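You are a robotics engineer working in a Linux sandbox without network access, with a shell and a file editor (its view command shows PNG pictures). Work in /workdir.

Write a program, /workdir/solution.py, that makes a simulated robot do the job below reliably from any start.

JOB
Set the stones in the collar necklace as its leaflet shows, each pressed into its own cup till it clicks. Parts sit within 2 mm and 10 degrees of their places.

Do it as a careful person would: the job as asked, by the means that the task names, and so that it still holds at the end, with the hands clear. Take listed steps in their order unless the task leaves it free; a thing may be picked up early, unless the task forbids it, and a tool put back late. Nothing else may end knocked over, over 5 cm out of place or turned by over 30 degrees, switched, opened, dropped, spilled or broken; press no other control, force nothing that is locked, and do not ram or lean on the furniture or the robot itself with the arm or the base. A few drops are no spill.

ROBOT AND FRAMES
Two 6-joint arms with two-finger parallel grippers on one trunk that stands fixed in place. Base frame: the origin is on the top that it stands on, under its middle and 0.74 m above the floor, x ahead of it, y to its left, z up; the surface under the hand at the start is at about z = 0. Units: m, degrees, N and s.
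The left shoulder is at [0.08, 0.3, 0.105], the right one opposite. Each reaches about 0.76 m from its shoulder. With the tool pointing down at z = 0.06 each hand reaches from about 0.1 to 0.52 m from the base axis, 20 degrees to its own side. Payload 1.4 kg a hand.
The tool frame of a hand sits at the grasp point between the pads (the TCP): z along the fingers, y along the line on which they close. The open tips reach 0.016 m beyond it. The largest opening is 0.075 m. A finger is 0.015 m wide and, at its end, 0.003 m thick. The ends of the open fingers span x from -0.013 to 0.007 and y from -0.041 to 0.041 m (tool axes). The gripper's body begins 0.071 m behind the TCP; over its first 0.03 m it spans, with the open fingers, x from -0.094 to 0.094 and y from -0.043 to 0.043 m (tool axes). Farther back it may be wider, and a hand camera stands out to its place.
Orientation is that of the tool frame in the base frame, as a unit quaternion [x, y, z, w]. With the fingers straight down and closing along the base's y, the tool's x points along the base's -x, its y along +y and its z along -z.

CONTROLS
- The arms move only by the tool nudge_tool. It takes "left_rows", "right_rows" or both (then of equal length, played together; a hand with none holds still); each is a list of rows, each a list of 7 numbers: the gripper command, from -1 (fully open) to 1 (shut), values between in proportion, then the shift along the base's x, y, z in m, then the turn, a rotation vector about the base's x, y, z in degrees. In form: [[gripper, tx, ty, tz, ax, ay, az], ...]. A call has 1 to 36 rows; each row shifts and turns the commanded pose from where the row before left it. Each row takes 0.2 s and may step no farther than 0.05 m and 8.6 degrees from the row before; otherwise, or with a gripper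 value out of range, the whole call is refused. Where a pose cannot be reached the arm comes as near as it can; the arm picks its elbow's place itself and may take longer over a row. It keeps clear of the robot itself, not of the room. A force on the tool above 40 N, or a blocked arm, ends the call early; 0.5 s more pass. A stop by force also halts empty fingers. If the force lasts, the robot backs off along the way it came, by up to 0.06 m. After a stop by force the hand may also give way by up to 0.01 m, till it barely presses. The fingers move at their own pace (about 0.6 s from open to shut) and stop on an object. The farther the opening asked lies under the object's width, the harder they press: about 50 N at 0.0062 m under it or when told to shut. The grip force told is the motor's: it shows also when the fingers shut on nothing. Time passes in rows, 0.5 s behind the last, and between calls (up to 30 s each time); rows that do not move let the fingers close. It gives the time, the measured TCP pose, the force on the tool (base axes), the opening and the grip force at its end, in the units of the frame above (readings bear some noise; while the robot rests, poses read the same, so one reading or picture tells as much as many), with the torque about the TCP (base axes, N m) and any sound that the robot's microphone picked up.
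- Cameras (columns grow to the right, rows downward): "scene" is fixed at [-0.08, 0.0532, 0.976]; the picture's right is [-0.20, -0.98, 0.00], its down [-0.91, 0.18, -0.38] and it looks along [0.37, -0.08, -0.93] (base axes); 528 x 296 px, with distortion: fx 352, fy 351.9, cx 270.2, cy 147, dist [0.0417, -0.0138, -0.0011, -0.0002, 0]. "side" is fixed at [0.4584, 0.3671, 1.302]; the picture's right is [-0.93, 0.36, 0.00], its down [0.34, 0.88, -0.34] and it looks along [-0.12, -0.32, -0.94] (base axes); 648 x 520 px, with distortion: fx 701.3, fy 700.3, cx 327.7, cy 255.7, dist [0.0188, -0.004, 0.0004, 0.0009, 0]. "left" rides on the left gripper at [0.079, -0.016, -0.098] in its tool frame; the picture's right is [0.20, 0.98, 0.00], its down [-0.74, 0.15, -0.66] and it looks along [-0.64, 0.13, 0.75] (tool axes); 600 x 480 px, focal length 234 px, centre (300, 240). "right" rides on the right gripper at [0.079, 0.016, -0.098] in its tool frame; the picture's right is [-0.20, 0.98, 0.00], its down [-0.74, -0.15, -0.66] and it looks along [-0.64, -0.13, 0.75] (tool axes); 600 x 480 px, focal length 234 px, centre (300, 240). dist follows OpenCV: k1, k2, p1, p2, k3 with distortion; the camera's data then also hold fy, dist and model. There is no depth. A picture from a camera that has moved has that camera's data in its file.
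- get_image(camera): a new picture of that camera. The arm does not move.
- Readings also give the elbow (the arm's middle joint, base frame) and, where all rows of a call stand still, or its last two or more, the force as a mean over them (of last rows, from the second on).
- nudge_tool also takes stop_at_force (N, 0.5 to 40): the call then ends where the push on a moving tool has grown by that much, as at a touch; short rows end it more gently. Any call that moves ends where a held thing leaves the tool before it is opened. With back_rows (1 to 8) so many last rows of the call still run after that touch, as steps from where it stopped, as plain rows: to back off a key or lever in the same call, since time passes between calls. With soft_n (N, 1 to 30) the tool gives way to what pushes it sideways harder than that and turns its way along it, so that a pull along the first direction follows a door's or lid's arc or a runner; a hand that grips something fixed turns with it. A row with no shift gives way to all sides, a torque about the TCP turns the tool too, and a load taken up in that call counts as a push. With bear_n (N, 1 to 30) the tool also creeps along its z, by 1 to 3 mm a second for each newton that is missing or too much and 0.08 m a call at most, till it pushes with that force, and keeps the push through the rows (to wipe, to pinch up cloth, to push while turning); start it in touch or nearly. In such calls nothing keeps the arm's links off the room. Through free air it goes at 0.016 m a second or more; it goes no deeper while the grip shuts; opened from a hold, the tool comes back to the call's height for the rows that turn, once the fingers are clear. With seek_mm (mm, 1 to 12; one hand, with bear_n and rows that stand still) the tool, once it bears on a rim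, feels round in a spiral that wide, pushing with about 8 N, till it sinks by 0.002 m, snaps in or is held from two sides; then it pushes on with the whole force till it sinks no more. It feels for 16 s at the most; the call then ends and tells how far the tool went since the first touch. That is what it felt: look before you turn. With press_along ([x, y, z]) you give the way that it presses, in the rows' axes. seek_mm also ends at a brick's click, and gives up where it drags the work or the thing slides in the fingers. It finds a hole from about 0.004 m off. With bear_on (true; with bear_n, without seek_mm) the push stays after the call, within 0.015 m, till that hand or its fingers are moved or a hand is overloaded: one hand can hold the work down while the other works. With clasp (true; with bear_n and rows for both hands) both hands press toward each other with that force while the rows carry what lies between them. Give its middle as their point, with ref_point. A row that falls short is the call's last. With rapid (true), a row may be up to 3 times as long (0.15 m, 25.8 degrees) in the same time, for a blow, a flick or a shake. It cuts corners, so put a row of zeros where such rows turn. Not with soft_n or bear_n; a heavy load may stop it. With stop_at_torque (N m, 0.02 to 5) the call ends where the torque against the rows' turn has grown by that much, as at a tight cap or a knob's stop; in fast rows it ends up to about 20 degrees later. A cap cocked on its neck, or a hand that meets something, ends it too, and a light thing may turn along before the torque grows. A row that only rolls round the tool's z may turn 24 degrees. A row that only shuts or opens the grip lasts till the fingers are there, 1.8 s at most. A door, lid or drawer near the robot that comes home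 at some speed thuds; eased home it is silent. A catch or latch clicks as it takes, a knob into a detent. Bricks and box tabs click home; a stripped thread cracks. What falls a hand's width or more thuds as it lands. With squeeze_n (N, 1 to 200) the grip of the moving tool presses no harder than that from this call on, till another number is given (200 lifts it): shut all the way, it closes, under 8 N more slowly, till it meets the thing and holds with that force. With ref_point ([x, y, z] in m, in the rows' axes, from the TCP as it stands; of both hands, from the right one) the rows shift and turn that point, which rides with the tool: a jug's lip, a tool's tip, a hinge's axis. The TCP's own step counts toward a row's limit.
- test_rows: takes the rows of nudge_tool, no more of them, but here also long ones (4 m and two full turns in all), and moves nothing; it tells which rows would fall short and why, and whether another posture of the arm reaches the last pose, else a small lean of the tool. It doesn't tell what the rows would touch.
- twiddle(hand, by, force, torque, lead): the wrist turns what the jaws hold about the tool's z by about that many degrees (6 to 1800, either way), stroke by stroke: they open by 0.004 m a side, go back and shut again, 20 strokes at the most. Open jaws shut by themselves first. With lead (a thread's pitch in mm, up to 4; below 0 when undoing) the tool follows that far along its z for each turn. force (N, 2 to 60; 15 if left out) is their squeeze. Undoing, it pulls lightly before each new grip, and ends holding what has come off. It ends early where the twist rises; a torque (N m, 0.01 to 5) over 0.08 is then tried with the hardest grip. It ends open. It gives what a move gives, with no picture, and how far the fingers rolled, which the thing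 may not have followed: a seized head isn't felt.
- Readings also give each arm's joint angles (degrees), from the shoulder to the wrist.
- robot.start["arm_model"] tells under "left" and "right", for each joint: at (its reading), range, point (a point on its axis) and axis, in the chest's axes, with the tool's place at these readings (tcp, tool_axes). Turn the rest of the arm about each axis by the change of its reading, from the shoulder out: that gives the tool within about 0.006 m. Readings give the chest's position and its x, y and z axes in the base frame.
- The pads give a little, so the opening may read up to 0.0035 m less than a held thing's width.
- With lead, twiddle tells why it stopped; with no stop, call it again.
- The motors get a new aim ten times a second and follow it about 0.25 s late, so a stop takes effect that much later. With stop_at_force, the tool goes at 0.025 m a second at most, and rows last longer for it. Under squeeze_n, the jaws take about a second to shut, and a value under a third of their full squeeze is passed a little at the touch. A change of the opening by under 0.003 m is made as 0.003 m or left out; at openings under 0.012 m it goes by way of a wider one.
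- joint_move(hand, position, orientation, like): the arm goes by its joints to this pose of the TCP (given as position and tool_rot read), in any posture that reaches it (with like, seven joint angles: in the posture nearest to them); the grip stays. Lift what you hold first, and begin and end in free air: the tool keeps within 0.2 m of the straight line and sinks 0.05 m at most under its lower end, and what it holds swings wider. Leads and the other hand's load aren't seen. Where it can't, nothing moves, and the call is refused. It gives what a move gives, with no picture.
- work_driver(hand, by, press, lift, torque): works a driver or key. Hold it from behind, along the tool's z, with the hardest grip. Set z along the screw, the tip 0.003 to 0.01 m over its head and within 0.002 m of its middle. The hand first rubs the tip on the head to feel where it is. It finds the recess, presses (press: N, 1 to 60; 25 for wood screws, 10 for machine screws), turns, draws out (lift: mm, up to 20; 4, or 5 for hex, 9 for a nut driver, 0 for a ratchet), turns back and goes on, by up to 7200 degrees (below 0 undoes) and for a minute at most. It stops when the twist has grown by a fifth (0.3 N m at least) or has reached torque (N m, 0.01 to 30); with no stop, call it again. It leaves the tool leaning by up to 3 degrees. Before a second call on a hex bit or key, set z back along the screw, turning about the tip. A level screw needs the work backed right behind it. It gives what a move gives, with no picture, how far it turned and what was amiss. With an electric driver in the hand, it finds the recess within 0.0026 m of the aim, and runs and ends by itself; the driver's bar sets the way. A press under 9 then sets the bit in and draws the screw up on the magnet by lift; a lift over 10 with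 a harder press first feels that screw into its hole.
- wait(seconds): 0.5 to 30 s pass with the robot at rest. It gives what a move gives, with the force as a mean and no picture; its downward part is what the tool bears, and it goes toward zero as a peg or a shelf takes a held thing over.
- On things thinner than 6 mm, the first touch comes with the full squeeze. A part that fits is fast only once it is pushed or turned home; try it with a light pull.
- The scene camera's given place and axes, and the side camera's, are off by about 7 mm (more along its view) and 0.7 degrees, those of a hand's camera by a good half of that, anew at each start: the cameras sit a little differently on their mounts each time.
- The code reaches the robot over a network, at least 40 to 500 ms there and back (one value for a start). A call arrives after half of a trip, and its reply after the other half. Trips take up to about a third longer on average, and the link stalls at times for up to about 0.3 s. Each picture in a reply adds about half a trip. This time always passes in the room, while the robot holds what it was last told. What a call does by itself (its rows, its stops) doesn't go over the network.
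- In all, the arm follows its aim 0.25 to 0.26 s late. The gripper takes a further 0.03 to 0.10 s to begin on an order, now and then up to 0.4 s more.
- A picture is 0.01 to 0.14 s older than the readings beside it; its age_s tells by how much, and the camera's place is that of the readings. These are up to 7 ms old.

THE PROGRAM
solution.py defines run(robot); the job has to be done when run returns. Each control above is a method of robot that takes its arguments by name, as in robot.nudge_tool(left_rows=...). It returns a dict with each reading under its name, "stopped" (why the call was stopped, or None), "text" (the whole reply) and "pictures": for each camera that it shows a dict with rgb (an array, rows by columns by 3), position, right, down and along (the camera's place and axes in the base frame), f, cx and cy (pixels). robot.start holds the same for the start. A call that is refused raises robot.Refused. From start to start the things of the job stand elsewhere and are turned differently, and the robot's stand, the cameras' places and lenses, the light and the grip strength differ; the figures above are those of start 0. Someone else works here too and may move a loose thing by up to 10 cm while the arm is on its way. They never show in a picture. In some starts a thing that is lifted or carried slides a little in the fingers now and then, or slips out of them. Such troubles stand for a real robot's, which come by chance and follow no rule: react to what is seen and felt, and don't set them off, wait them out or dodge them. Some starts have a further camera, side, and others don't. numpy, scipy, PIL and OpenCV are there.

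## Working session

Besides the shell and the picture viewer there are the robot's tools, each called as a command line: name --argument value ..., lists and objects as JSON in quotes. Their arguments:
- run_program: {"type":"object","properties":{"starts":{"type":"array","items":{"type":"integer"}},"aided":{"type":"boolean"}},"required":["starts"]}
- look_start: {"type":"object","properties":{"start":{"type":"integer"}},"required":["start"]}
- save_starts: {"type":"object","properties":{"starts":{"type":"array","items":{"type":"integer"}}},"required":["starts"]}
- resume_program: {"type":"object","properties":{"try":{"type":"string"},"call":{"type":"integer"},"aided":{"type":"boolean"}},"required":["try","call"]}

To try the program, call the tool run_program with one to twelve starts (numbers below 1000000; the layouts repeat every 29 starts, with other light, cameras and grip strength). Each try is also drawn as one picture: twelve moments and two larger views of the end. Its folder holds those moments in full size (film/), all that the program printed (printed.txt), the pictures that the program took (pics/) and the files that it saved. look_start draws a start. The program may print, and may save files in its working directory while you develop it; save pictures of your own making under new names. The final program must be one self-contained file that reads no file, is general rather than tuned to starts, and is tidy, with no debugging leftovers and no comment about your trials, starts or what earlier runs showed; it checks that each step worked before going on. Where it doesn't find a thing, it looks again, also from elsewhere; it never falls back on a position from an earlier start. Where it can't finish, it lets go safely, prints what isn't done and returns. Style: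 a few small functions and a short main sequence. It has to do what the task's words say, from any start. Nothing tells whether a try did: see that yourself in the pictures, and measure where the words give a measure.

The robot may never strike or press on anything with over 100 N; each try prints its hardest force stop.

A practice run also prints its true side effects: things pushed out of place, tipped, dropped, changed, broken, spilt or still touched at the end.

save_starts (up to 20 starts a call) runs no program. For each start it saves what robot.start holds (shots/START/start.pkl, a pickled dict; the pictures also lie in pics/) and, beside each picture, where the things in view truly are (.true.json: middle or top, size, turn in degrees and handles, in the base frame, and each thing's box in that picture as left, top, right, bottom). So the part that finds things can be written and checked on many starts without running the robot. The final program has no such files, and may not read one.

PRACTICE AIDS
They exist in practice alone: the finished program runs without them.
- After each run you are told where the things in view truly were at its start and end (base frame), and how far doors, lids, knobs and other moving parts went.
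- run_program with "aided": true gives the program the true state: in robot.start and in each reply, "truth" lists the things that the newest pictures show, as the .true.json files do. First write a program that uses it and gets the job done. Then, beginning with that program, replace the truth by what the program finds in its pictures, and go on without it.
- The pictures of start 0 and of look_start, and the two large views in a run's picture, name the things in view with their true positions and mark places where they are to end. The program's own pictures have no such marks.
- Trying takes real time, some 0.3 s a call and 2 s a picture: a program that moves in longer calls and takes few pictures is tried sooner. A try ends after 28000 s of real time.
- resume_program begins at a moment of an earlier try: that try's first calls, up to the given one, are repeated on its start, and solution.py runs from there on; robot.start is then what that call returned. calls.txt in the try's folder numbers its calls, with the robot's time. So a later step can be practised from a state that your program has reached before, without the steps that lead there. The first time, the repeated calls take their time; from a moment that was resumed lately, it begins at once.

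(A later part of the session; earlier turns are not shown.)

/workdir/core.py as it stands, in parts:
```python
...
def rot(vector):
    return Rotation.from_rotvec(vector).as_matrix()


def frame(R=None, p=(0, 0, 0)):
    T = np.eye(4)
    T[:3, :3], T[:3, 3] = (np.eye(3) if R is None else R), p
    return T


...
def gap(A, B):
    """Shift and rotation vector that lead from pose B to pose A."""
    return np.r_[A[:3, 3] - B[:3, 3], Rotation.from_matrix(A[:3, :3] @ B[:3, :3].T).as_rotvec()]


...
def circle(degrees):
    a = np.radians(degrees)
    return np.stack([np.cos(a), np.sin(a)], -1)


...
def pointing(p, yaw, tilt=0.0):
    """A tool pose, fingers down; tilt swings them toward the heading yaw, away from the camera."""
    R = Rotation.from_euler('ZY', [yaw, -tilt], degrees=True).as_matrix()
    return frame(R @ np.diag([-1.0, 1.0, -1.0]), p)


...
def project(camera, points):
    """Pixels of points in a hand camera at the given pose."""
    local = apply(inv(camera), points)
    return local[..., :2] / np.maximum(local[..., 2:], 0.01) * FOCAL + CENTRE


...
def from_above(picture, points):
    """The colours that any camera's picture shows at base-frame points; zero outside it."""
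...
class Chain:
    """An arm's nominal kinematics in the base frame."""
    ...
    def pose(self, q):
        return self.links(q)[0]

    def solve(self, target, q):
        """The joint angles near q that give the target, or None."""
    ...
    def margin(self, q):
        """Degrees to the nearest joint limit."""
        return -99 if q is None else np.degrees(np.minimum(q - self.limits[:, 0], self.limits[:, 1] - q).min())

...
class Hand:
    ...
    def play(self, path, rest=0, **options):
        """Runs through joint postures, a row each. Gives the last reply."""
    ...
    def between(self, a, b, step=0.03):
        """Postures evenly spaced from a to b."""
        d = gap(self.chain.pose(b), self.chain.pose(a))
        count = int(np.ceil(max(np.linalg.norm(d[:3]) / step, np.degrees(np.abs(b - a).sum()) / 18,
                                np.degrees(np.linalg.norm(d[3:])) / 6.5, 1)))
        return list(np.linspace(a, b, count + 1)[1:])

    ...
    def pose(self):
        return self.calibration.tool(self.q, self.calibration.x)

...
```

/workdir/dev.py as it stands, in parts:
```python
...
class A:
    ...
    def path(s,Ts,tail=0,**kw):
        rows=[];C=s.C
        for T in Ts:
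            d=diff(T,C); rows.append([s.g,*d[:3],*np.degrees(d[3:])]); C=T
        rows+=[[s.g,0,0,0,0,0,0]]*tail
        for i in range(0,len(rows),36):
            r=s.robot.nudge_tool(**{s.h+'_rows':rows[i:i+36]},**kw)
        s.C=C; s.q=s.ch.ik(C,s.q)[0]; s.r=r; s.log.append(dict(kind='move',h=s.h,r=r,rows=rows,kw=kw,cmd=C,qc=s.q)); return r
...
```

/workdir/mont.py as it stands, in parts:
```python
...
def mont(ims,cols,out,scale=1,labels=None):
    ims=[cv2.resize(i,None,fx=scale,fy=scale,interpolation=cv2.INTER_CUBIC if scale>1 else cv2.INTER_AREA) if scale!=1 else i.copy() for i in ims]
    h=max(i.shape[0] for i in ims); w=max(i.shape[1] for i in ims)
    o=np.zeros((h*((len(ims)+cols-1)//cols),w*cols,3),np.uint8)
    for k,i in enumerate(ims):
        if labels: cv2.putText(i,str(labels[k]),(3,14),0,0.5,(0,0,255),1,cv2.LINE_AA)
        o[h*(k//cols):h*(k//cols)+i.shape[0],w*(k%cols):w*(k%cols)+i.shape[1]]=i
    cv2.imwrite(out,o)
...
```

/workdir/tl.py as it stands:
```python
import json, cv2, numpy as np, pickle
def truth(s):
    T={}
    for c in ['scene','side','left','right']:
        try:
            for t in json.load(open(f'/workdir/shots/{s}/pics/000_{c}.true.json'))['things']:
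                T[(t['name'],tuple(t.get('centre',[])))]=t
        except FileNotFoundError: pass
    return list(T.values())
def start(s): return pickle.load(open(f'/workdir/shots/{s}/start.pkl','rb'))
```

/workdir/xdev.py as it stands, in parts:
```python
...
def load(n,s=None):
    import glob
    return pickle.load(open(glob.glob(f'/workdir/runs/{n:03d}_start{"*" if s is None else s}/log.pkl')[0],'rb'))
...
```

View /workdir/start0/pics/000_side.png

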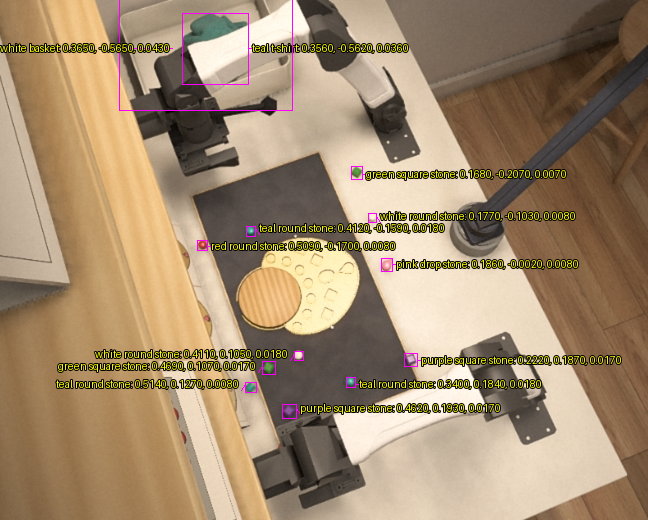

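```bash
cd /workdir && sed -n 1,75p runs/009_start12/calls.txt | awk '{printf "%s:%s:%s  ", $1,$2,substr($4,1,1)}'; echo; python -c "
from xdev import *
L=load(9)
for k,v in enumerate(L[:18]): print(k,v.tag,v.reply['time_s'],v.agreeing)
print(L[15].reply['text'])
print(L[16].reply['text'])
"
```

```text
1:2.5:n  2:5.2:n  3:6.5:n  4:6.7:g  5:8.4:n  6:8.6:g  7:10.9:n  8:11.1:g  9:14.6:n  10:14.8:g  11:19.9:n  12:20.1:g  13:20.5:g  14:25.0:n  15:28.3:n  16:29.2:n  17:29.4:g  18:30.5:n  19:35.0:n  20:36.0:n  21:36.2:g  22:37.2:n  23:39.8:n  24:40.7:n  25:40.9:g  26:41.9:n  27:42.9:n  28:46.8:n  29:47.1:g  30:51.2:n  31:51.4:g  32:53.3:n  33:53.5:g  34:54.8:n  35:55.0:g  36:57.6:n  37:61.5:n  38:61.8:g  39:65.9:n  40:66.1:g  41:70.2:n  42:70.4:g  43:74.5:n  44:74.8:g  45:93.2:n  46:93.5:g  47:93.8:g  48:95.5:n  49:95.7:g  50:96.9:n  51:97.2:g  52:100.4:n  53:101.4:n  54:101.6:g  55:102.7:n  56:107.2:n  57:108.1:n  58:108.3:g  59:109.4:n  60:111.9:n  61:112.9:n  62:113.1:g  63:114.2:n  64:115.1:n  65:119.0:n  66:119.3:g  67:123.3:n  68:123.5:g  69:125.4:n  70:125.7:g  71:127.2:n  72:127.4:g  73:129.4:n  74:133.4:n  75:133.6:g  
0 cal 10.9 340
1 cal 14.6 355
2 cal 19.9 475
3 cal 19.9 476
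4 stone teal 29.2 174
5 stone teal 36.0 58
6 stone teal 40.7 173
7 pregrasp 46.8 117
8 pregrasp 51.2 112
9 grasped 53.3 112
10 lifted 54.8 184
11 hover 61.5 411
12 hover 65.9 417
13 hover 70.2 410
14 hover 74.5 414
15 pressed 93.2 0
16 released 95.5 0
17 after 96.9 382
time_s: 93.2
left_position: [0.3713, 0.0909, 0.0346]
left_tool_rot: [0.39, 0.921, 0.015, 0.004]
left_wrist_force: [-2.8, 0.5, 9.3]
left_mean force: [0.69, -0.62, 9.94]
left_wrist_torque: [-0.1, -0.07, 0.07]
left_grip_width: 0.0143
left_gripper_force: 58.6
left_joint angles: [35.9, 34.7, 0.0, 79.8, 65.4, 91.8, -10.0]
left_elbow: [0.198, 0.2, 0.322]
right_position: [0.3964, -0.2956, 0.1239]
right_tool_rot: [0.002, 1.0, 0.004, -0.01]
right_wrist_force: [0.2, -0.1, 0.6]
right_mean force: [0.02, 0.06, 0.0]
right_wrist_torque: [-0.02, -0.01, 0.01]
right_grip_width: 0.075
right_gripper_force: 0.1
right_joint angles: [0.4, 25.5, 0.0, 73.8, 81.9, 89.6, 0.7]
right_elbow: [0.1931, -0.2989, 0.3429]
left joints allow a turn about the tool's z of: [110.0, -130.0]
the left tool went since the first touch: [-0.0001, 0.0003, -0.0002]
chest position: [-0.0003, -0.0, 0.1048]
chest axes: [[1.0, 0.0, 0.0001], [0.0, 1.0, 0.0], [-0.0001, 0.0, 1.0]]
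time_s: 95.5
left_position: [0.3729, 0.092, 0.0341]
left_tool_rot: [0.39, 0.921, 0.019, 0.003]
left_wrist_force: [-0.4, -0.5, 9.3]
left_mean force: [-1.18, 0.01, 8.9]
left_wrist_torque: [-0.05, 0.05, 0.05]
left_grip_width: 0.0242
left_gripper_force: 0.0
left_joint angles: [35.8, 35.0, 0.0, 79.6, 65.5, 92.2, -10.1]
left_elbow: [0.1991, 0.1998, 0.3211]
right_position: [0.3964, -0.2956, 0.1239]
right_tool_rot: [0.002, 1.0, 0.004, -0.01]
right_wrist_force: [0.1, -0.2, 0.1]
right_mean force: [-0.06, 0.32, 0.06]
right_wrist_torque: [-0.03, 0.01, 0.0]
right_grip_width: 0.075
right_gripper_force: 0.1
right_joint angles: [0.4, 25.5, 0.0, 73.8, 81.9, 89.6, 0.7]
right_elbow: [0.1931, -0.2989, 0.3429]
left joints allow a turn about the tool's z of: [110.0, -130.0]
chest position: [-0.0003, -0.0, 0.1048]
chest axes: [[1.0, 0.0, 0.0001], [0.0, 1.0, 0.0], [-0.0001, 0.0, 1.0]]
```

```bash
cd /workdir && cat > solution.py <<'EOF'
import numpy as np
def show(tag,r):
    print(tag, round(r['time_s'],1), r['left_position'], r['left_wrist_force'], r.get('left_mean force'), r['left_grip_width'], {k:v for k,v in r.items() if not k.startswith(('left','right','chest')) and k not in('text','pictures','truth','time_s') and v is not None})
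def teal(robot):
    print([(t['centre'],t['tilt'],t['foot_top_z']) for t in robot.get_image(camera='left')['truth'] if t['name'].startswith('teal r') and abs(t['centre'][1]-0.086)<0.02])
def run(robot):
    show('start',robot.start) if 'left_position' in robot.start else None
    z=[[1,0,0,0,0,0,0]]
    for n,rows in ((5,5),(10,5),(15,5),(20,5),(25,5),(30,5),(30,15)):
        r=robot.nudge_tool(left_rows=z*rows,bear_n=n); show(f'bear{n}',r)
    teal(robot)
    for k in range(8):
        r=robot.nudge_tool(left_rows=[[1,0,0,-0.008,0,0,0]]+z*2); show('down',r)
        if r['stopped']: break
    teal(robot)
    for k in range(8):
        r=robot.nudge_tool(left_rows=[[-0.3,0,0,0.015,0,0,0],[-0.3,0,0,0,0,0,0]]); show('up',r)
    teal(robot)
EOF
```

```text
(no output)
```

resume_program --try "009_start12" --call 44 --aided true

```text
start 12: the program ran to its end; ended at 103 s after 21 calls; force stops 1, the hardest at 43 N; side effects: none; picture: runs/010_start12/film.png
truly, at the start (base frame, m): teal round stone middle [0.336, 0.241, 0.018], turned 15.0 degrees; teal round stone middle [0.486, 0.167, 0.018], turned 126.0 degrees; teal round stone middle [0.474, -0.128, 0.018], turned 53.0 degrees; red round stone middle [0.294, 0.195, 0.018], turned 16.0 degrees; red round stone middle [0.404, -0.127, 0.018], turned -46.0 degrees; white round stone middle [0.357, -0.277, 0.008], turned 70.0 degrees; white round stone middle [0.488, -0.163, 0.018], turned -15.0 degrees; purple square stone middle [0.496, 0.23, 0.017], turned 0.0 degrees; purple square stone middle [0.225, 0.193, 0.017], turned 11.0 degrees; green square stone middle [0.3, -0.14, 0.017], turned 70.0 degrees; green square stone middle [0.413, 0.241, 0.017], turned -76.0 degrees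; blue oval stone middle [0.165, 0.236, 0.008], turned -31.0 degrees; pink drop stone middle [0.203, -0.056, 0.008], turned -50.0 degrees; teal t-shirt middle [0.356, -0.512, 0.036], its own corners (two of the hem, then the upper outer ends) [[0.36, -0.591, 0.005], [0.352, -0.519, 0.005], [0.454, -0.463, 0.005], [0.279, -0.567, 0.005]], the middle of its top edge [0.379, -0.428, 0.009], 20% lying open; white basket middle [0.365, -0.515, 0.043], turned 0.0 degrees; black project board middle [0.36, 0.03, 0.01], turned -90.0 degrees
truly, at the end (base frame, m): teal round stone middle [0.366, 0.087, 0.021], turned -31.0 degrees; teal round stone middle [0.485, 0.168, 0.018], turned 126.0 degrees; teal round stone middle [0.473, -0.127, 0.018], turned 53.0 degrees; red round stone middle [0.293, 0.195, 0.018], turned 16.0 degrees; red round stone middle [0.403, -0.126, 0.018], turned -46.0 degrees; white round stone middle [0.357, -0.277, 0.008], turned 70.0 degrees; white round stone middle [0.487, -0.162, 0.018], turned -15.0 degrees; purple square stone middle [0.495, 0.231, 0.017], turned 0.0 degrees; purple square stone middle [0.224, 0.193, 0.017], turned 11.0 degrees; green square stone middle [0.299, -0.14, 0.017], turned 70.0 degrees; green square stone middle [0.412, 0.242, 0.017], turned -76.0 degrees; blue oval stone middle [0.165, 0.236, 0.008], turned -31.0 degrees; pink drop stone middle [0.203, -0.056, 0.008], turned -50.0 degrees; collar necklace middle [0.363, 0.031, 0.013], turned -90.0 degrees; black project board middle [0.359, 0.031, 0.01], turned -90.0 degrees; teal t-shirt middle [0.356, -0.512, 0.036], its own corners (two of the hem, then the upper outer ends) [[0.36, -0.591, 0.005], [0.352, -0.519, 0.005], [0.454, -0.463, 0.005], [0.279, -0.567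, 0.005]], the middle of its top edge [0.379, -0.428, 0.009], 20% lying open
0, 0.0], [-0.0076, 1.0, 0.0], [-0.0076, 1.0, 0.0], [-0.9998, -0.0076, 0.019], [-0.019, 0.0074, -0.9998]], 'slides': [False, False, False, False, False, False, False], 'tcp': [0.3964, -0.2956, 0.0189], 'tool_axes': [[-0.9998, 0.0042, 0.0191], [0.0043, 1.0, 0.0073], [-0.019, 0.0074, -0.9998]]}}}
bear5 76.6 [0.3708, 0.0906, 0.0358] [2.9, -2.0, 3.1] [2.84, -2.15, 2.3] 0.0143 {}
bear10 78.3 [0.3705, 0.0906, 0.0353] [5.7, -4.6, 9.8] [4.98, -4.08, 8.62] 0.0143 {}
bear15 80.1 [0.3702, 0.0906, 0.0348] [4.8, -4.4, 13.3] [5.61, -4.2, 13.12] 0.0143 {}
bear20 81.8 [0.3699, 0.0909, 0.0336] [4.2, -3.6, 17.0] [4.53, -3.9, 17.45] 0.0143 {}
bear25 83.5 [0.3701, 0.0914, 0.0331] [2.8, -2.8, 24.3] [3.01, -2.95, 21.89] 0.0143 {}
bear30 85.3 [0.3692, 0.0916, 0.0322] [0.9, -2.6, 27.5] [1.56, -2.18, 26.17] 0.0143 {}
bear30 89.1 [0.3679, 0.0923, 0.0296] [0.1, -1.6, 30.8] [0.13, -1.18, 29.8] 0.0143 {}
[([0.368, 0.086, 0.021], 3, [0.013, 0.029])]
down 90.8 [0.3677, 0.0925, 0.0275] [0.9, -1.9, 33.9] [0.85, -1.56, 33.99] 0.0143 {}
down 92.1 [0.3677, 0.0924, 0.0273] [0.7, -1.4, 38.5] [0.66, -2.11, 37.65] 0.0143 {}
down 93.2 [0.3673, 0.0919, 0.0346] [0.5, 0.4, 3.1] None 0.0143 {'stopped': 'stopped in row 2 (left hand): the force on the tool passed its limit at 43 N (the readings are from after the stop); the commanded pose is now the measured one', 'heard': 'snap', 'stops so far': '1, the hardest at 43 N', 'stopped in row 2 (left hand)': 'the force on the tool passed its limit at 43 N (the readings are from after the stop); the commanded pose is now the measured one'}
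[([0.366, 0.087, 0.021], 3, [0.013, 0.029])]
up 94.7 [0.3655, 0.0935, 0.0401] [-3.8, 4.0, -1.4] None 0.0493 {'stops so far': '1, the hardest at 43 N'}
up 95.8 [0.3663, 0.093, 0.0525] [-2.2, 1.8, -1.9] None 0.0493 {'stops so far': '1, the hardest at 43 N'}
up 97.0 [0.366, 0.0934, 0.0651] [-0.6, 1.2, -2.2] None 0.0493 {'stops so far': '1, the hardest at 43 N'}
up 98.1 [0.3667, 0.0928, 0.0802] [-1.3, 1.0, -2.0] None 0.0493 {'stops so far': '1, the hardest at 43 N'}
up 99.2 [0.3673, 0.0926, 0.0954] [-1.5, 2.5, -3.9] None 0.0493 {'stops so far': '1, the hardest at 43 N'}
up 100.3 [0.3671, 0.0933, 0.1109] [-1.7, 0.9, -3.0] None 0.0493 {'stops so far': '1, the hardest at 43 N'}
up 101.5 [0.3673, 0.0935, 0.129] [-4.2, 3.2, -3.0] None 0.0493 {'stops so far': '1, the hardest at 43 N'}
up 102.4 [0.367, 0.0941, 0.1331] [-2.9, 2.2, -3.0] None 0.0493 {'stops so far': '1, the hardest at 43 N'}
[([0.366, 0.087, 0.021], 0, [0.013, 0.028])]
```

```bash
cd /workdir
cat > solution.py <<'EOF'
import numpy as np
def show(tag,r):
    print(tag, round(r['time_s'],1), r['left_position'], r['left_wrist_force'], r.get('left_mean force'), r['left_grip_width'], r.get('heard'), r['stopped'])
def teal(robot):
    print([(t['centre'],t['tilt'],t['foot_top_z']) for t in robot.get_image(camera='left')['truth'] if t['name'].startswith('teal r') and abs(t['centre'][1]-0.086)<0.02])
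def run(robot):
    r0=robot.start
    z=[[1,0,0,0,0,0,0]]
    r=robot.nudge_tool(left_rows=z*8,bear_n=5); show('bear5',r); teal(robot)
    r=robot.nudge_tool(left_rows=[[0.35,0,0,0,0,0,0]]*3); show('open',r); teal(robot)
    p=np.array(r['left_position'])+[0,0,0.018]
    r=robot.joint_move(hand='left',position=p.tolist(),orientation=r['left_tool_rot']); show('jm',r); teal(robot)
    r=robot.nudge_tool(left_rows=z*3); show('shut',r)
    for n,rows in ((3,8),(6,8),(9,8),(12,8),(15,8),(18,8),(21,8),(25,8),(30,15)):
        r=robot.nudge_tool(left_rows=z*rows,bear_n=n); show(f'bear{n}',r)
    teal(robot)
    p=np.array(r['left_position'])+[0,0,0.03]
    r=robot.joint_move(hand='left',position=p.tolist(),orientation=r['left_tool_rot']); show('jm',r); teal(robot)
EOF
```

```text
(no output)
```

resume_program --try "009_start12" --call 44 --aided true

```text
start 12: the program ran to its end; ended at 106 s after 19 calls; force stops 0; side effects: none; picture: runs/011_start12/film.png
truly, at the start (base frame, m): teal round stone middle [0.336, 0.241, 0.018], turned 15.0 degrees; teal round stone middle [0.486, 0.167, 0.018], turned 126.0 degrees; teal round stone middle [0.474, -0.128, 0.018], turned 53.0 degrees; red round stone middle [0.294, 0.195, 0.018], turned 16.0 degrees; red round stone middle [0.404, -0.127, 0.018], turned -46.0 degrees; white round stone middle [0.357, -0.277, 0.008], turned 70.0 degrees; white round stone middle [0.488, -0.163, 0.018], turned -15.0 degrees; purple square stone middle [0.496, 0.23, 0.017], turned 0.0 degrees; purple square stone middle [0.225, 0.193, 0.017], turned 11.0 degrees; green square stone middle [0.3, -0.14, 0.017], turned 70.0 degrees; green square stone middle [0.413, 0.241, 0.017], turned -76.0 degrees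; blue oval stone middle [0.165, 0.236, 0.008], turned -31.0 degrees; pink drop stone middle [0.203, -0.056, 0.008], turned -50.0 degrees; teal t-shirt middle [0.356, -0.512, 0.036], its own corners (two of the hem, then the upper outer ends) [[0.36, -0.591, 0.005], [0.352, -0.519, 0.005], [0.454, -0.463, 0.005], [0.279, -0.567, 0.005]], the middle of its top edge [0.379, -0.428, 0.009], 20% lying open; white basket middle [0.365, -0.515, 0.043], turned 0.0 degrees; black project board middle [0.36, 0.03, 0.01], turned -90.0 degrees
truly, at the end (base frame, m): teal round stone middle [0.368, 0.086, 0.021], turned -33.0 degrees; teal round stone middle [0.486, 0.167, 0.018], turned 126.0 degrees; teal round stone middle [0.474, -0.128, 0.018], turned 53.0 degrees; red round stone middle [0.294, 0.195, 0.018], turned 16.0 degrees; red round stone middle [0.404, -0.127, 0.018], turned -46.0 degrees; white round stone middle [0.357, -0.277, 0.008], turned 70.0 degrees; white round stone middle [0.488, -0.163, 0.018], turned -15.0 degrees; purple square stone middle [0.496, 0.23, 0.017], turned 0.0 degrees; purple square stone middle [0.225, 0.193, 0.017], turned 11.0 degrees; green square stone middle [0.3, -0.14, 0.017], turned 70.0 degrees; green square stone middle [0.413, 0.241, 0.017], turned -76.0 degrees; blue oval stone middle [0.165, 0.236, 0.008], turned -31.0 degrees; pink drop stone middle [0.203, -0.056, 0.008], turned -50.0 degrees; black project board middle [0.36, 0.03, 0.01], turned -90.0 degrees; collar necklace middle [0.365, 0.03, 0.013], turned -90.0 degrees; teal t-shirt middle [0.356, -0.512, 0.036], its own corners (two of the hem, then the upper outer ends) [[0.36, -0.591, 0.005], [0.352, -0.519, 0.005], [0.454, -0.463, 0.005], [0.279, -0.567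, 0.005]], the middle of its top edge [0.379, -0.428, 0.009], 20% lying open
bear5 77.2 [0.3706, 0.0906, 0.0357] [7.9, -4.4, 6.0] [3.05, -2.29, 3.79] 0.0143 None None
[([0.368, 0.086, 0.022], 1, [0.014, 0.029])]
open 79.1 [0.3715, 0.0894, 0.0334] [1.3, -2.0, 2.9] [1.61, -1.17, 3.13] 0.0242 None None
[([0.368, 0.086, 0.022], 0, [0.014, 0.029])]
jm 80.4 [0.3691, 0.0908, 0.0449] [-0.5, 1.0, -2.1] None 0.0242 None None
[([0.368, 0.086, 0.022], 0, [0.014, 0.029])]
shut 82.3 [0.3695, 0.0905, 0.051] [-0.5, 1.8, -0.7] [-0.63, 0.64, -0.74] 0.0 None None
bear3 84.6 [0.3719, 0.089, 0.0469] [4.4, -3.2, 6.8] [2.81, -2.02, 4.29] 0.0 None None
bear6 86.9 [0.3718, 0.0894, 0.0468] [3.6, -2.8, 7.6] [5.38, -4.01, 7.9] 0.0 None None
bear9 89.2 [0.372, 0.0899, 0.0461] [0.9, -2.2, 10.4] [4.26, -3.12, 9.91] 0.0 None None
bear12 91.6 [0.3721, 0.0902, 0.0458] [4.4, -3.1, 14.1] [4.95, -3.96, 13.32] 0.0 None None
bear15 93.9 [0.3723, 0.0898, 0.0446] [3.5, -3.8, 15.7] [4.39, -3.78, 15.59] 0.0 snap None
bear18 96.2 [0.3722, 0.09, 0.0443] [2.9, -1.9, 18.1] [3.17, -3.08, 17.87] 0.0 None None
bear21 98.6 [0.3722, 0.09, 0.0441] [2.1, -1.7, 21.7] [2.43, -2.8, 21.02] 0.0 None None
bear25 101.0 [0.3721, 0.0901, 0.0437] [2.0, -3.1, 24.4] [1.93, -2.51, 24.16] 0.0 None None
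bear30 104.7 [0.3704, 0.091, 0.0409] [0.2, -1.7, 30.4] [0.43, -1.75, 29.0] 0.0 None None
[([0.368, 0.086, 0.021], 1, [0.013, 0.028])]
jm 106.1 [0.3664, 0.0934, 0.0645] [-2.0, 2.0, -3.3] None 0.0 None None
[([0.368, 0.086, 0.021], 0, [0.013, 0.028])]
```

```bash
cd /workdir
cat mont.py; python - <<'EOF'
from xdev import *
from mont import mont
L=load(9)
for k,v in enumerate(L): print(k,v.tag,v.agreeing,end=' | ')
V=[L[k] for k in (4,5,6,7,9,10,18,19,20)]
ims=[]
for v,p in zip(V,[[.336-.36,.241-.03,.018]]*5+[None]+[[.294-.36,.195-.03,.018]]*3):
    if p is None: c=(300,205)
    else: c=project(v.camera,np.array([p]))[0].astype(int)
    ims.append(v.rgb[max(c[1]-35,0):c[1]+35,max(c[0]-35,0):c[0]+35,::-1])
mont(ims,5,'tmp/a.png',4,[v.tag for v in V])
EOF
```

```text
import sys, cv2, numpy as np, glob
def mont(ims,cols,out,scale=1,labels=None):
    ims=[cv2.resize(i,None,fx=scale,fy=scale,interpolation=cv2.INTER_CUBIC if scale>1 else cv2.INTER_AREA) if scale!=1 else i.copy() for i in ims]
    h=max(i.shape[0] for i in ims); w=max(i.shape[1] for i in ims)
    o=np.zeros((h*((len(ims)+cols-1)//cols),w*cols,3),np.uint8)
    for k,i in enumerate(ims):
        if labels: cv2.putText(i,str(labels[k]),(3,14),0,0.5,(0,0,255),1,cv2.LINE_AA)
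        o[h*(k//cols):h*(k//cols)+i.shape[0],w*(k%cols):w*(k%cols)+i.shape[1]]=i
    cv2.imwrite(out,o)
if __name__=='__main__':
    fs=sys.argv[3:]
    mont([cv2.imread(f) for f in fs],int(sys.argv[1]),'/workdir/tmp/a.png',float(sys.argv[2]),[f.split('/')[-1][:-4] for f in fs])
0 cal 340 | 1 cal 355 | 2 cal 475 | 3 cal 476 | 4 stone teal 174 | 5 stone teal 58 | 6 stone teal 173 | 7 pregrasp 117 | 8 pregrasp 112 | 9 grasped 112 | 10 lifted 184 | 11 hover 411 | 12 hover 417 | 13 hover 410 | 14 hover 414 | 15 pressed 0 | 16 released 0 | 17 after 382 | 18 stone red 213 | 19 stone red 132 | 20 stone red 310 | 21 pregrasp 246 | 22 pregrasp 241 | 23 grasped 247 | 24 lifted 364 | 25 hover 407 | 26 hover 390 | 27 pressed 407 | 28 released 399 | 29 after 0 | 30 stone purple 0 | 31 stone purple 0 | 32 stone purple 31 | 33 pregrasp 26 | 34 pregrasp 45 | 35 pregrasp 36 | 36 pregrasp 28 | 37 grasped 40 | 38 lifted 0 | 39 hover 0 | 40 hover 0 | 41 hover 0 | 42 hover 0 | 43 pressed 0 | 44 released 0 | 45 after 0 | 
```

View /workdir/tmp/a.png

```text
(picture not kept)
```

```bash
cd /workdir
python - <<'EOF'
from tl import *
import numpy as np
for s in range(29):
    T=truth(s); b=[t for t in T if 'board' in t['name']][0]['centre']
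    o={t['name']:t for t in T if 'stone' not in t['name'] and 'board' not in t['name'] and 'collar' not in t['name'] and 'shirt' not in t['name']}
    P=np.array([t['centre'] for t in T if 'stone' in t['name']])
    Q=P-b
    print(s,b[:2],[(k,np.round(np.array(v['centre'])-b,3)[:2].tolist(),v['size']) for k,v in o.items()],len(P),Q.min(0)[:2].round(3),Q.max(0)[:2].round(3))
EOF
```

```text
Traceback (most recent call last):
  File "<stdin>", line 4, in <module>
IndexError: list index out of range
```

```bash
cd /workdir && python - <<'EOF'
from core import *
from tl import *
from mont import mont
ims=[]
for s in (0,1,2,3,5,7,9,13):
    st=start(s)
    g=np.stack(np.meshgrid(np.arange(0.75,-0.2,-0.003),np.arange(0.7,-0.8,-0.003),[0.0],indexing='ij'),-1)[:,:,0]
    im=from_above(st['pictures']['side'],g).astype(np.uint8)[...,::-1].copy()
    for x in np.arange(-0.1,0.71,0.1):
        for y in np.arange(-0.7,0.61,0.1): cv2.circle(im,(int((0.7-y)/.003),int((0.75-x)/.003)),2 if abs(x)<.01 else 1,(0,0,255),-1)
    ims.append(im)
mont(ims,3,'tmp/a.png',1,[0,1,2,3,5,7,9,13])
EOF
```

```text
(no output)
```

View /workdir/tmp/a.png

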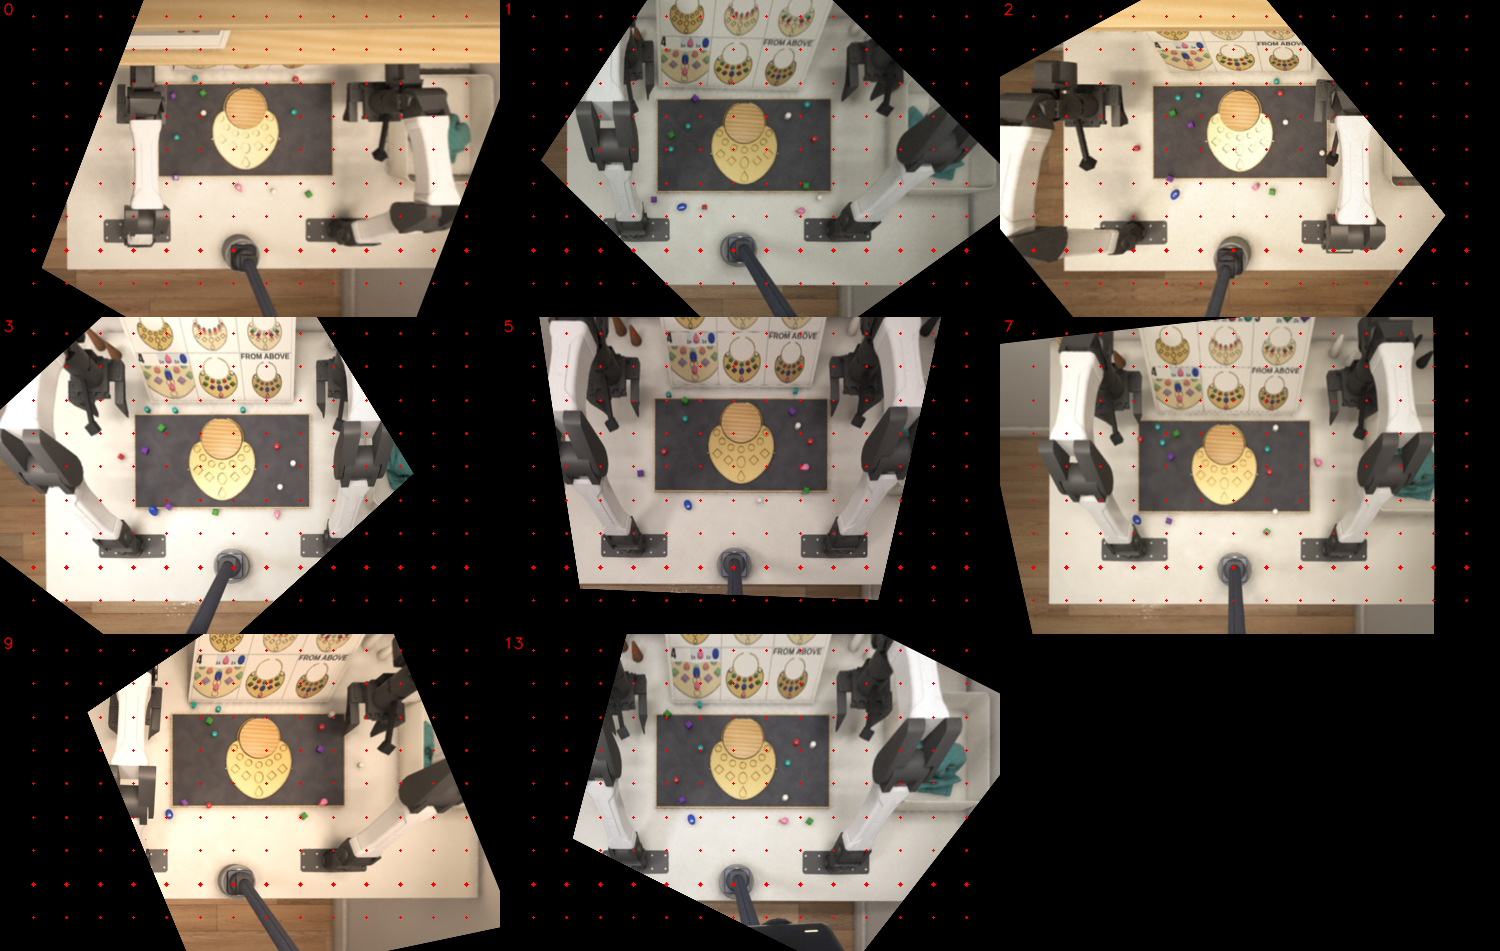

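```bash
cd /workdir && python - <<'EOF'
from tl import *
import numpy as np
print({t['name'] for s in range(29) for t in truth(s)})
for s in range(29):
    T=truth(s); B=[t for t in T if 'board' in t['name']]
    b=np.array(B[0]['centre']) if B else np.array([t for t in T if 'collar' in t['name']][0]['centre'])-[.005,0,0] if [t for t in T if 'collar' in t['name']] else np.zeros(3)
    o=[t for t in T if 'basket' in t['name']]
    S=[t for t in T if 'stone' in t['name']]
    P=np.array([t['centre'] for t in S]); Q=P-b
    d=np.minimum(np.hypot(P[:,0]-.06,P[:,1]-.3),np.hypot(P[:,0]-.06,P[:,1]+.3))
    D=np.linalg.norm(P[:,None]-P,axis=2)+np.eye(len(P))
    print(s,b[:2],[(v['centre'][:2],v['size']) for v in o],len(P),'x',P[:,0].min(),P[:,0].max(),'y',P[:,1].min(),P[:,1].max(),'base d',d.min().round(3),S[d.argmin()]['tilt'],d.max().round(3),'pair',D.min().round(3))
EOF
```

```text
{'teal t-shirt', 'green square stone', 'collar necklace', 'black project board', 'short brown ring cone', 'white basket', 'purple square stone', 'short beige ring cone', 'short white ring cone', 'red round stone', 'blue oval stone', 'white round stone', 'teal round stone', 'collar leaflet', 'pink drop stone'}
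0 [0. 0.] [([0.365, -0.565], [0.3, 0.24, 0.085])] 13 x 0.168 0.514 y -0.207 0.277 base d 0.143 0 0.486 pair 0.05
1 [0. 0.] [] 13 x 0.116 0.445 y -0.243 0.247 base d 0.104 0 0.422 pair 0.042
2 [0. 0.] [([0.365, -0.565], [0.3, 0.24, 0.085])] 13 x 0.175 0.509 y -0.261 0.285 base d 0.171 0 0.481 pair 0.039
3 [0. 0.] [([0.315, -0.515], [0.3, 0.24, 0.085])] 13 x 0.15 0.463 y -0.178 0.329 base d 0.123 35 0.483 pair 0.049
4 [ 0.31 -0.07] [] 13 x 0.12 0.472 y -0.383 0.219 base d 0.131 0 0.419 pair 0.026
5 [0. 0.] [([0.365, -0.565], [0.3, 0.24, 0.085])] 13 x 0.181 0.521 y -0.223 0.28 base d 0.184 0 0.476 pair 0.045
6 [0. 0.] [([0.315, -0.515], [0.3, 0.24, 0.085])] 13 x 0.112 0.463 y -0.178 0.321 base d 0.123 0 0.409 pair 0.037
7 [0. 0.] [] 13 x 0.113 0.423 y -0.249 0.292 base d 0.089 0 0.402 pair 0.048
8 [0. 0.] [([0.365, -0.565], [0.3, 0.24, 0.085])] 13 x 0.17 0.482 y -0.246 0.26 base d 0.161 0 0.443 pair 0.036
9 [ 0.36 -0.07] [] 13 x 0.193 0.522 y -0.377 0.196 base d 0.162 0 0.517 pair 0.042
10 [0.36 0.03] [([0.365, -0.515], [0.3, 0.24, 0.085])] 13 x 0.181 0.511 y -0.263 0.302 base d 0.126 0 0.476 pair 0.057
11 [0. 0.] [([0.365, -0.565], [0.3, 0.24, 0.085])] 13 x 0.189 0.491 y -0.223 0.233 base d 0.158 0 0.453 pair 0.049
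12 [0.36 0.03] [([0.365, -0.515], [0.3, 0.24, 0.085])] 13 x 0.165 0.496 y -0.277 0.241 base d 0.123 0 0.449 pair 0.038
13 [0. 0.] [([0.365, -0.565], [0.3, 0.24, 0.085])] 13 x 0.182 0.526 y -0.225 0.203 base d 0.146 0 0.504 pair 0.049
14 [0. 0.] [([0.365, -0.565], [0.3, 0.24, 0.085])] 13 x 0.184 0.523 y -0.288 0.283 base d 0.145 0 0.476 pair 0.049
15 [0.36 0.03] [([0.365, -0.515], [0.3, 0.24, 0.085])] 13 x 0.204 0.524 y -0.154 0.257 base d 0.195 0 0.486 pair 0.044
16 [0. 0.] [([0.315, -0.465], [0.3, 0.24, 0.085])] 13 x 0.114 0.433 y -0.236 0.296 base d 0.095 0 0.408 pair 0.043
17 [ 0.36 -0.07] [] 13 x 0.182 0.488 y -0.34 0.234 base d 0.146 0 0.483 pair 0.052
18 [0. 0.] [([0.315, -0.515], [0.3, 0.24, 0.085])] 13 x 0.118 0.461 y -0.204 0.335 base d 0.102 0 0.442 pair 0.058
19 [0. 0.] [([0.365, -0.565], [0.3, 0.24, 0.085])] 13 x 0.168 0.498 y -0.294 0.253 base d 0.145 0 0.453 pair 0.042
20 [0. 0.] [([0.315, -0.465], [0.3, 0.24, 0.085])] 13 x 0.142 0.471 y -0.206 0.365 base d 0.126 0 0.472 pair 0.048
21 [0. 0.] [] 13 x 0.128 0.471 y -0.268 0.288 base d 0.133 0 0.425 pair 0.036
22 [0.36 0.03] [([0.365, -0.515], [0.3, 0.24, 0.085])] 13 x 0.19 0.523 y -0.173 0.33 base d 0.201 0 0.484 pair 0.049
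23 [ 0.36 -0.07] [] 13 x 0.162 0.497 y -0.344 0.229 base d 0.117 0 0.492 pair 0.057
24 [0. 0.] [([0.365, -0.565], [0.3, 0.24, 0.085])] 13 x 0.181 0.485 y -0.245 0.233 base d 0.152 0 0.44 pair 0.048
25 [0. 0.] [([0.365, -0.565], [0.3, 0.24, 0.085])] 13 x 0.185 0.513 y -0.335 0.276 base d 0.169 0 0.467 pair 0.054
26 [0. 0.] [([0.315, -0.515], [0.3, 0.24, 0.085])] 13 x 0.13 0.466 y -0.201 0.317 base d 0.125 0 0.468 pair 0.059
27 [0. 0.] [([0.315, -0.515], [0.3, 0.24, 0.085])] 13 x 0.143 0.469 y -0.196 0.278 base d 0.141 0 0.439 pair 0.043
28 [ 0.31 -0.12] [] 13 x 0.125 0.414 y -0.409 0.177 base d 0.067 90 0.405 pair 0.044
```

```bash
cd /workdir && python - <<'EOF'
from core import *
from tl import *
np.set_printoptions(precision=3,suppress=True,linewidth=200)
st=start(0); c=Chain(st,'left')
print(np.degrees(c.limits).T); print(c.points); print(c.axes); print(c.tool)
for head in (0,45,90):
  for tilt in (-38,-20,0,20,38):
    row=[]
    for r in (0.05,0.065,0.08,0.1,0.12,0.15,0.2):
        q=c.home
        for rr in np.linspace(0.33,r,8):
            q=c.solve(pointing([0.06+rr,0.3,0.02],head*min(1,(0.33-rr)/0.1),tilt),q) if q is not None else None
        row.append(round(c.margin(q)))
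    print(head,tilt,row, None if q is None else np.degrees(q).round())
EOF
cat > solution.py <<'EOF'
import sys; sys.path.insert(0,'/workdir')
from xdev import *
def run(robot):
    h=Hand(robot,'left'); c=h.chain
    q=c.solve(pointing([0.3,0.3,0.1],0,0),c.home); h.play(h.between(h.aim,q))
    T0=c.pose(q); first=True
    for head,tilt,lean in ((0,0,0),(0,-20,0),(0,-38,0),(0,20,0),(45,0,0),(45,-30,0),(90,0,0),(90,-30,0),(90,30,0),(90,0,30),(90,0,-30)):
        Ts=[T0]+[pointing([0.06+r,0.3,0.02],head,tilt)@frame(rot([np.radians(lean),0,0])) for r in np.arange(0.24,0.035,-0.01)]
        rows=[[0.2,*gap(b,a)[:3].tolist(),*np.degrees(gap(b,a)[3:]).tolist()] for a,b in zip(Ts,Ts[1:])]
        r=robot.test_rows(left_rows=rows)
        if first: print(r); first=False
        print(head,tilt,lean,r['text'][:330].replace('\n',' | '))
EOF
```

```text
[[-148.  -88.    2.  -88.    2. -118.]
 [ 173.  118.  175.   88.  178.  118.]]
[[0.06  0.3   0.064]
 [0.08  0.3   0.105]
 [0.191 0.299 0.345]
 [0.442 0.297 0.368]
 [0.481 0.297 0.293]
 [0.441 0.297 0.258]]
[[ 0.     0.    -1.   ]
 [ 0.008  1.     0.   ]
 [ 0.008  1.     0.   ]
 [ 0.008  1.     0.   ]
 [ 1.    -0.008 -0.01 ]
 [ 0.01   0.007  1.   ]]
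[[-1.    -0.001 -0.01   0.396]
 [-0.001  1.    -0.007  0.296]
 [ 0.01  -0.007 -1.     0.128]
 [ 0.     0.     0.     1.   ]]
0 -38 [21, 20, 19, 17, 16, 13, 7] [  0.  35. 102.  81.  90.   0.]
0 -20 [23, 24, 25, 25, 25, 24, 21] [  0.  19. 115.  67.  90.   0.]
0 0 [20, 22, 24, 26, 30, 35, 37] [  0.  -1. 130.  51.  90.   0.]
0 20 [14, 16, 17, 17, 19, 22, 29] [  0. -21. 146.  35.  90.   0.]
0 38 [-13, -8, -4, 4, 11, 11, 14] [  0. -42. 161.  23.  90.   0.]
45 -38 [21, 21, 21, 20, 19, 17, 13] [-18.  30. 110.  75.  74.  22.]
45 -20 [23, 24, 25, 26, 27, 27, 25] [-14.  14. 121.  63.  80.  29.]
45 0 [19, 21, 22, 25, 28, 33, 37] [ -8.  -3. 132.  51.  90.  37.]
45 20 [11, 16, 18, 19, 21, 24, 31] [  3. -18. 144.  41. 105.  47.]
45 38 [-21, -3, 9, 16, 16, 18, 23] [ 18. -27. 152.  35. 123.  57.]
90 -38 [23, 24, 25, 26, 27, 29, 30] [-34.  14. 132.  58.  59.  49.]
90 -20 [19, 21, 22, 24, 26, 31, 35] [-26.   0. 136.  53.  72.  62.]
90 0 [14, 18, 20, 22, 24, 28, 36] [-12. -10. 138.  52.  90.  78.]
90 20 [5, 10, 14, 18, 20, 22, 23] [  5. -11. 138.  55. 110.  95.]
90 38 [-32, -25, -19, -13, -8, -2, 5] [ 19.  -3. 135.  62. 126. 113.]
```

run_program --starts '[0]'

```text
start 0: the program ran to its end; ended at 7 s after 12 calls; force stops 0; side effects: none; picture: runs/012_start0/film.png
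truly, at the start (base frame, m): teal round stone middle [0.514, 0.127, 0.008], turned 116.0 degrees; teal round stone middle [0.34, 0.184, 0.018], turned 158.0 degrees; teal round stone middle [0.412, -0.159, 0.018], turned 24.0 degrees; red round stone middle [0.496, 0.249, 0.008], turned 73.0 degrees; red round stone middle [0.509, -0.17, 0.008], turned -71.0 degrees; white round stone middle [0.177, -0.103, 0.008], turned 74.0 degrees; white round stone middle [0.411, 0.105, 0.018], turned 113.0 degrees; purple square stone middle [0.462, 0.193, 0.017], turned 77.0 degrees; purple square stone middle [0.222, 0.187, 0.017], turned 44.0 degrees; green square stone middle [0.168, -0.207, 0.007], turned 168.0 degrees; green square stone middle [0.469, 0.107, 0.017], turned -6.0 degrees; blue oval stone middle [0.247, 0.277, 0.008], turned -116.0 degrees; pink drop stone middle [0.186, -0.002, 0.008], turned 118.0 degrees; teal t-shirt middle [0.356, -0.562, 0.036], its own corners (two of the hem, then the upper outer ends) [[0.36, -0.641, 0.005], [0.352, -0.569, 0.005], [0.454, -0.513, 0.005], [0.279, -0.617, 0.005]], the middle of its top edge [0.379, -0.478, 0.009], 20% lying open; white basket middle [0.365, -0.565, 0.043], turned 0.0 degrees; short brown ring cone middle [0.675, 0.295, 0.028], turned -90.0 degrees
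truly, at the end (base frame, m): teal round stone middle [0.514, 0.127, 0.008], turned 116.0 degrees; teal round stone middle [0.34, 0.184, 0.018], turned 158.0 degrees; teal round stone middle [0.412, -0.159, 0.018], turned 24.0 degrees; red round stone middle [0.496, 0.249, 0.008], turned 73.0 degrees; red round stone middle [0.509, -0.17, 0.008], turned -71.0 degrees; white round stone middle [0.177, -0.103, 0.008], turned 74.0 degrees; white round stone middle [0.411, 0.105, 0.018], turned 113.0 degrees; purple square stone middle [0.462, 0.193, 0.017], turned 77.0 degrees; purple square stone middle [0.222, 0.187, 0.017], turned 44.0 degrees; green square stone middle [0.168, -0.207, 0.007], turned 168.0 degrees; green square stone middle [0.469, 0.107, 0.017], turned -6.0 degrees; blue oval stone middle [0.247, 0.277, 0.008], turned -116.0 degrees; pink drop stone middle [0.186, -0.002, 0.008], turned 118.0 degrees; teal t-shirt middle [0.356, -0.562, 0.036], its own corners (two of the hem, then the upper outer ends) [[0.36, -0.641, 0.005], [0.352, -0.569, 0.005], [0.454, -0.513, 0.005], [0.279, -0.617, 0.005]], the middle of its top edge [0.379, -0.478, 0.009], 20% lying open; white basket middle [0.365, -0.565, 0.043], turned 0.0 degrees; black project board middle [0.36, -0.02, 0.01], turned -90.0 degrees
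, 11, 12, 13, 14, 15, 16, 17, 18, 19, 20, 21 (row 9: the arm would meet the robot's body; short by 0.004 m and 0.0 degrees; no clear posture reaches the last pose from here)", 'pictures': {}}
0 0 0 left hand would fall short: row 9, 10, 11, 12, 13, 14, 15, 16, 17, 18, 19, 20, 21 (row 9: the arm would meet the robot's body; short by 0.004 m and 0.0 degrees; no clear posture reaches the last pose from here)
0 -20 0 left hand would fall short: row 13, 14, 15, 16, 17, 18, 19, 20, 21 (row 13: the arm would meet the robot's body; short by 0.004 m and 0.0 degrees; no clear posture reaches the last pose from here)
0 -38 0 left hand would fall short: row 17, 18, 19, 20, 21 (row 17: the arm would meet the robot's body; short by 0.008 m and 0.0 degrees; no clear posture reaches the last pose from here; it does with the tool turned by [17.0, 21.0, -13.0] degrees about the base axes)
0 20 0 left hand would fall short: row 6, 7, 8, 9, 10, 11, 12, 13, 14, 15, 16, 17, 18, 19, 20, 21 (row 6: the arm would meet the robot's body; short by 0.01 m and 0.0 degrees; no clear posture reaches the last pose from here)
45 0 0 left hand would fall short: row 16, 17, 18, 19, 20, 21 (row 16: the arm would meet the robot's body; short by 0.01 m and 0.0 degrees; no clear posture reaches the last pose from here)
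45 -30 0 left hand would fall short: row 19, 20, 21 (row 19: the arm would meet the robot's body; short by 0.01 m and 0.0 degrees; no clear posture reaches the last pose from here)
90 0 0 left hand would fall short: row 13, 14, 15, 16, 17, 18, 19, 20, 21 (row 13: the arm would meet the robot's body; short by 0.012 m and 0.0 degrees; no clear posture reaches the last pose from here)
90 -30 0 left hand would fall short: row 14, 15, 16, 17, 18, 19, 20, 21 (row 14: the arm would meet the robot's body; short by 0.009 m and 0.0 degrees; no clear posture reaches the last pose from here)
90 30 0 left hand would fall short: row 13, 14, 15, 16, 17, 18, 19, 20, 21 (row 13: the arm would meet the robot's body; short by 0.011 m and 0.0 degrees; no clear posture reaches the last pose from here)
90 0 30 left hand would fall short: row 11, 12, 13, 14, 15, 16, 17, 18, 19, 20, 21 (row 11: the arm would meet the robot's body; short by 0.007 m and 0.0 degrees; no clear posture reaches the last pose from here)
90 0 -30 left hand would fall short: row 16, 17, 18, 19, 20, 21 (row 16: the arm would meet the robot's body; short by 0.005 m and 0.0 degrees; no clear posture reaches the last pose from here)
```

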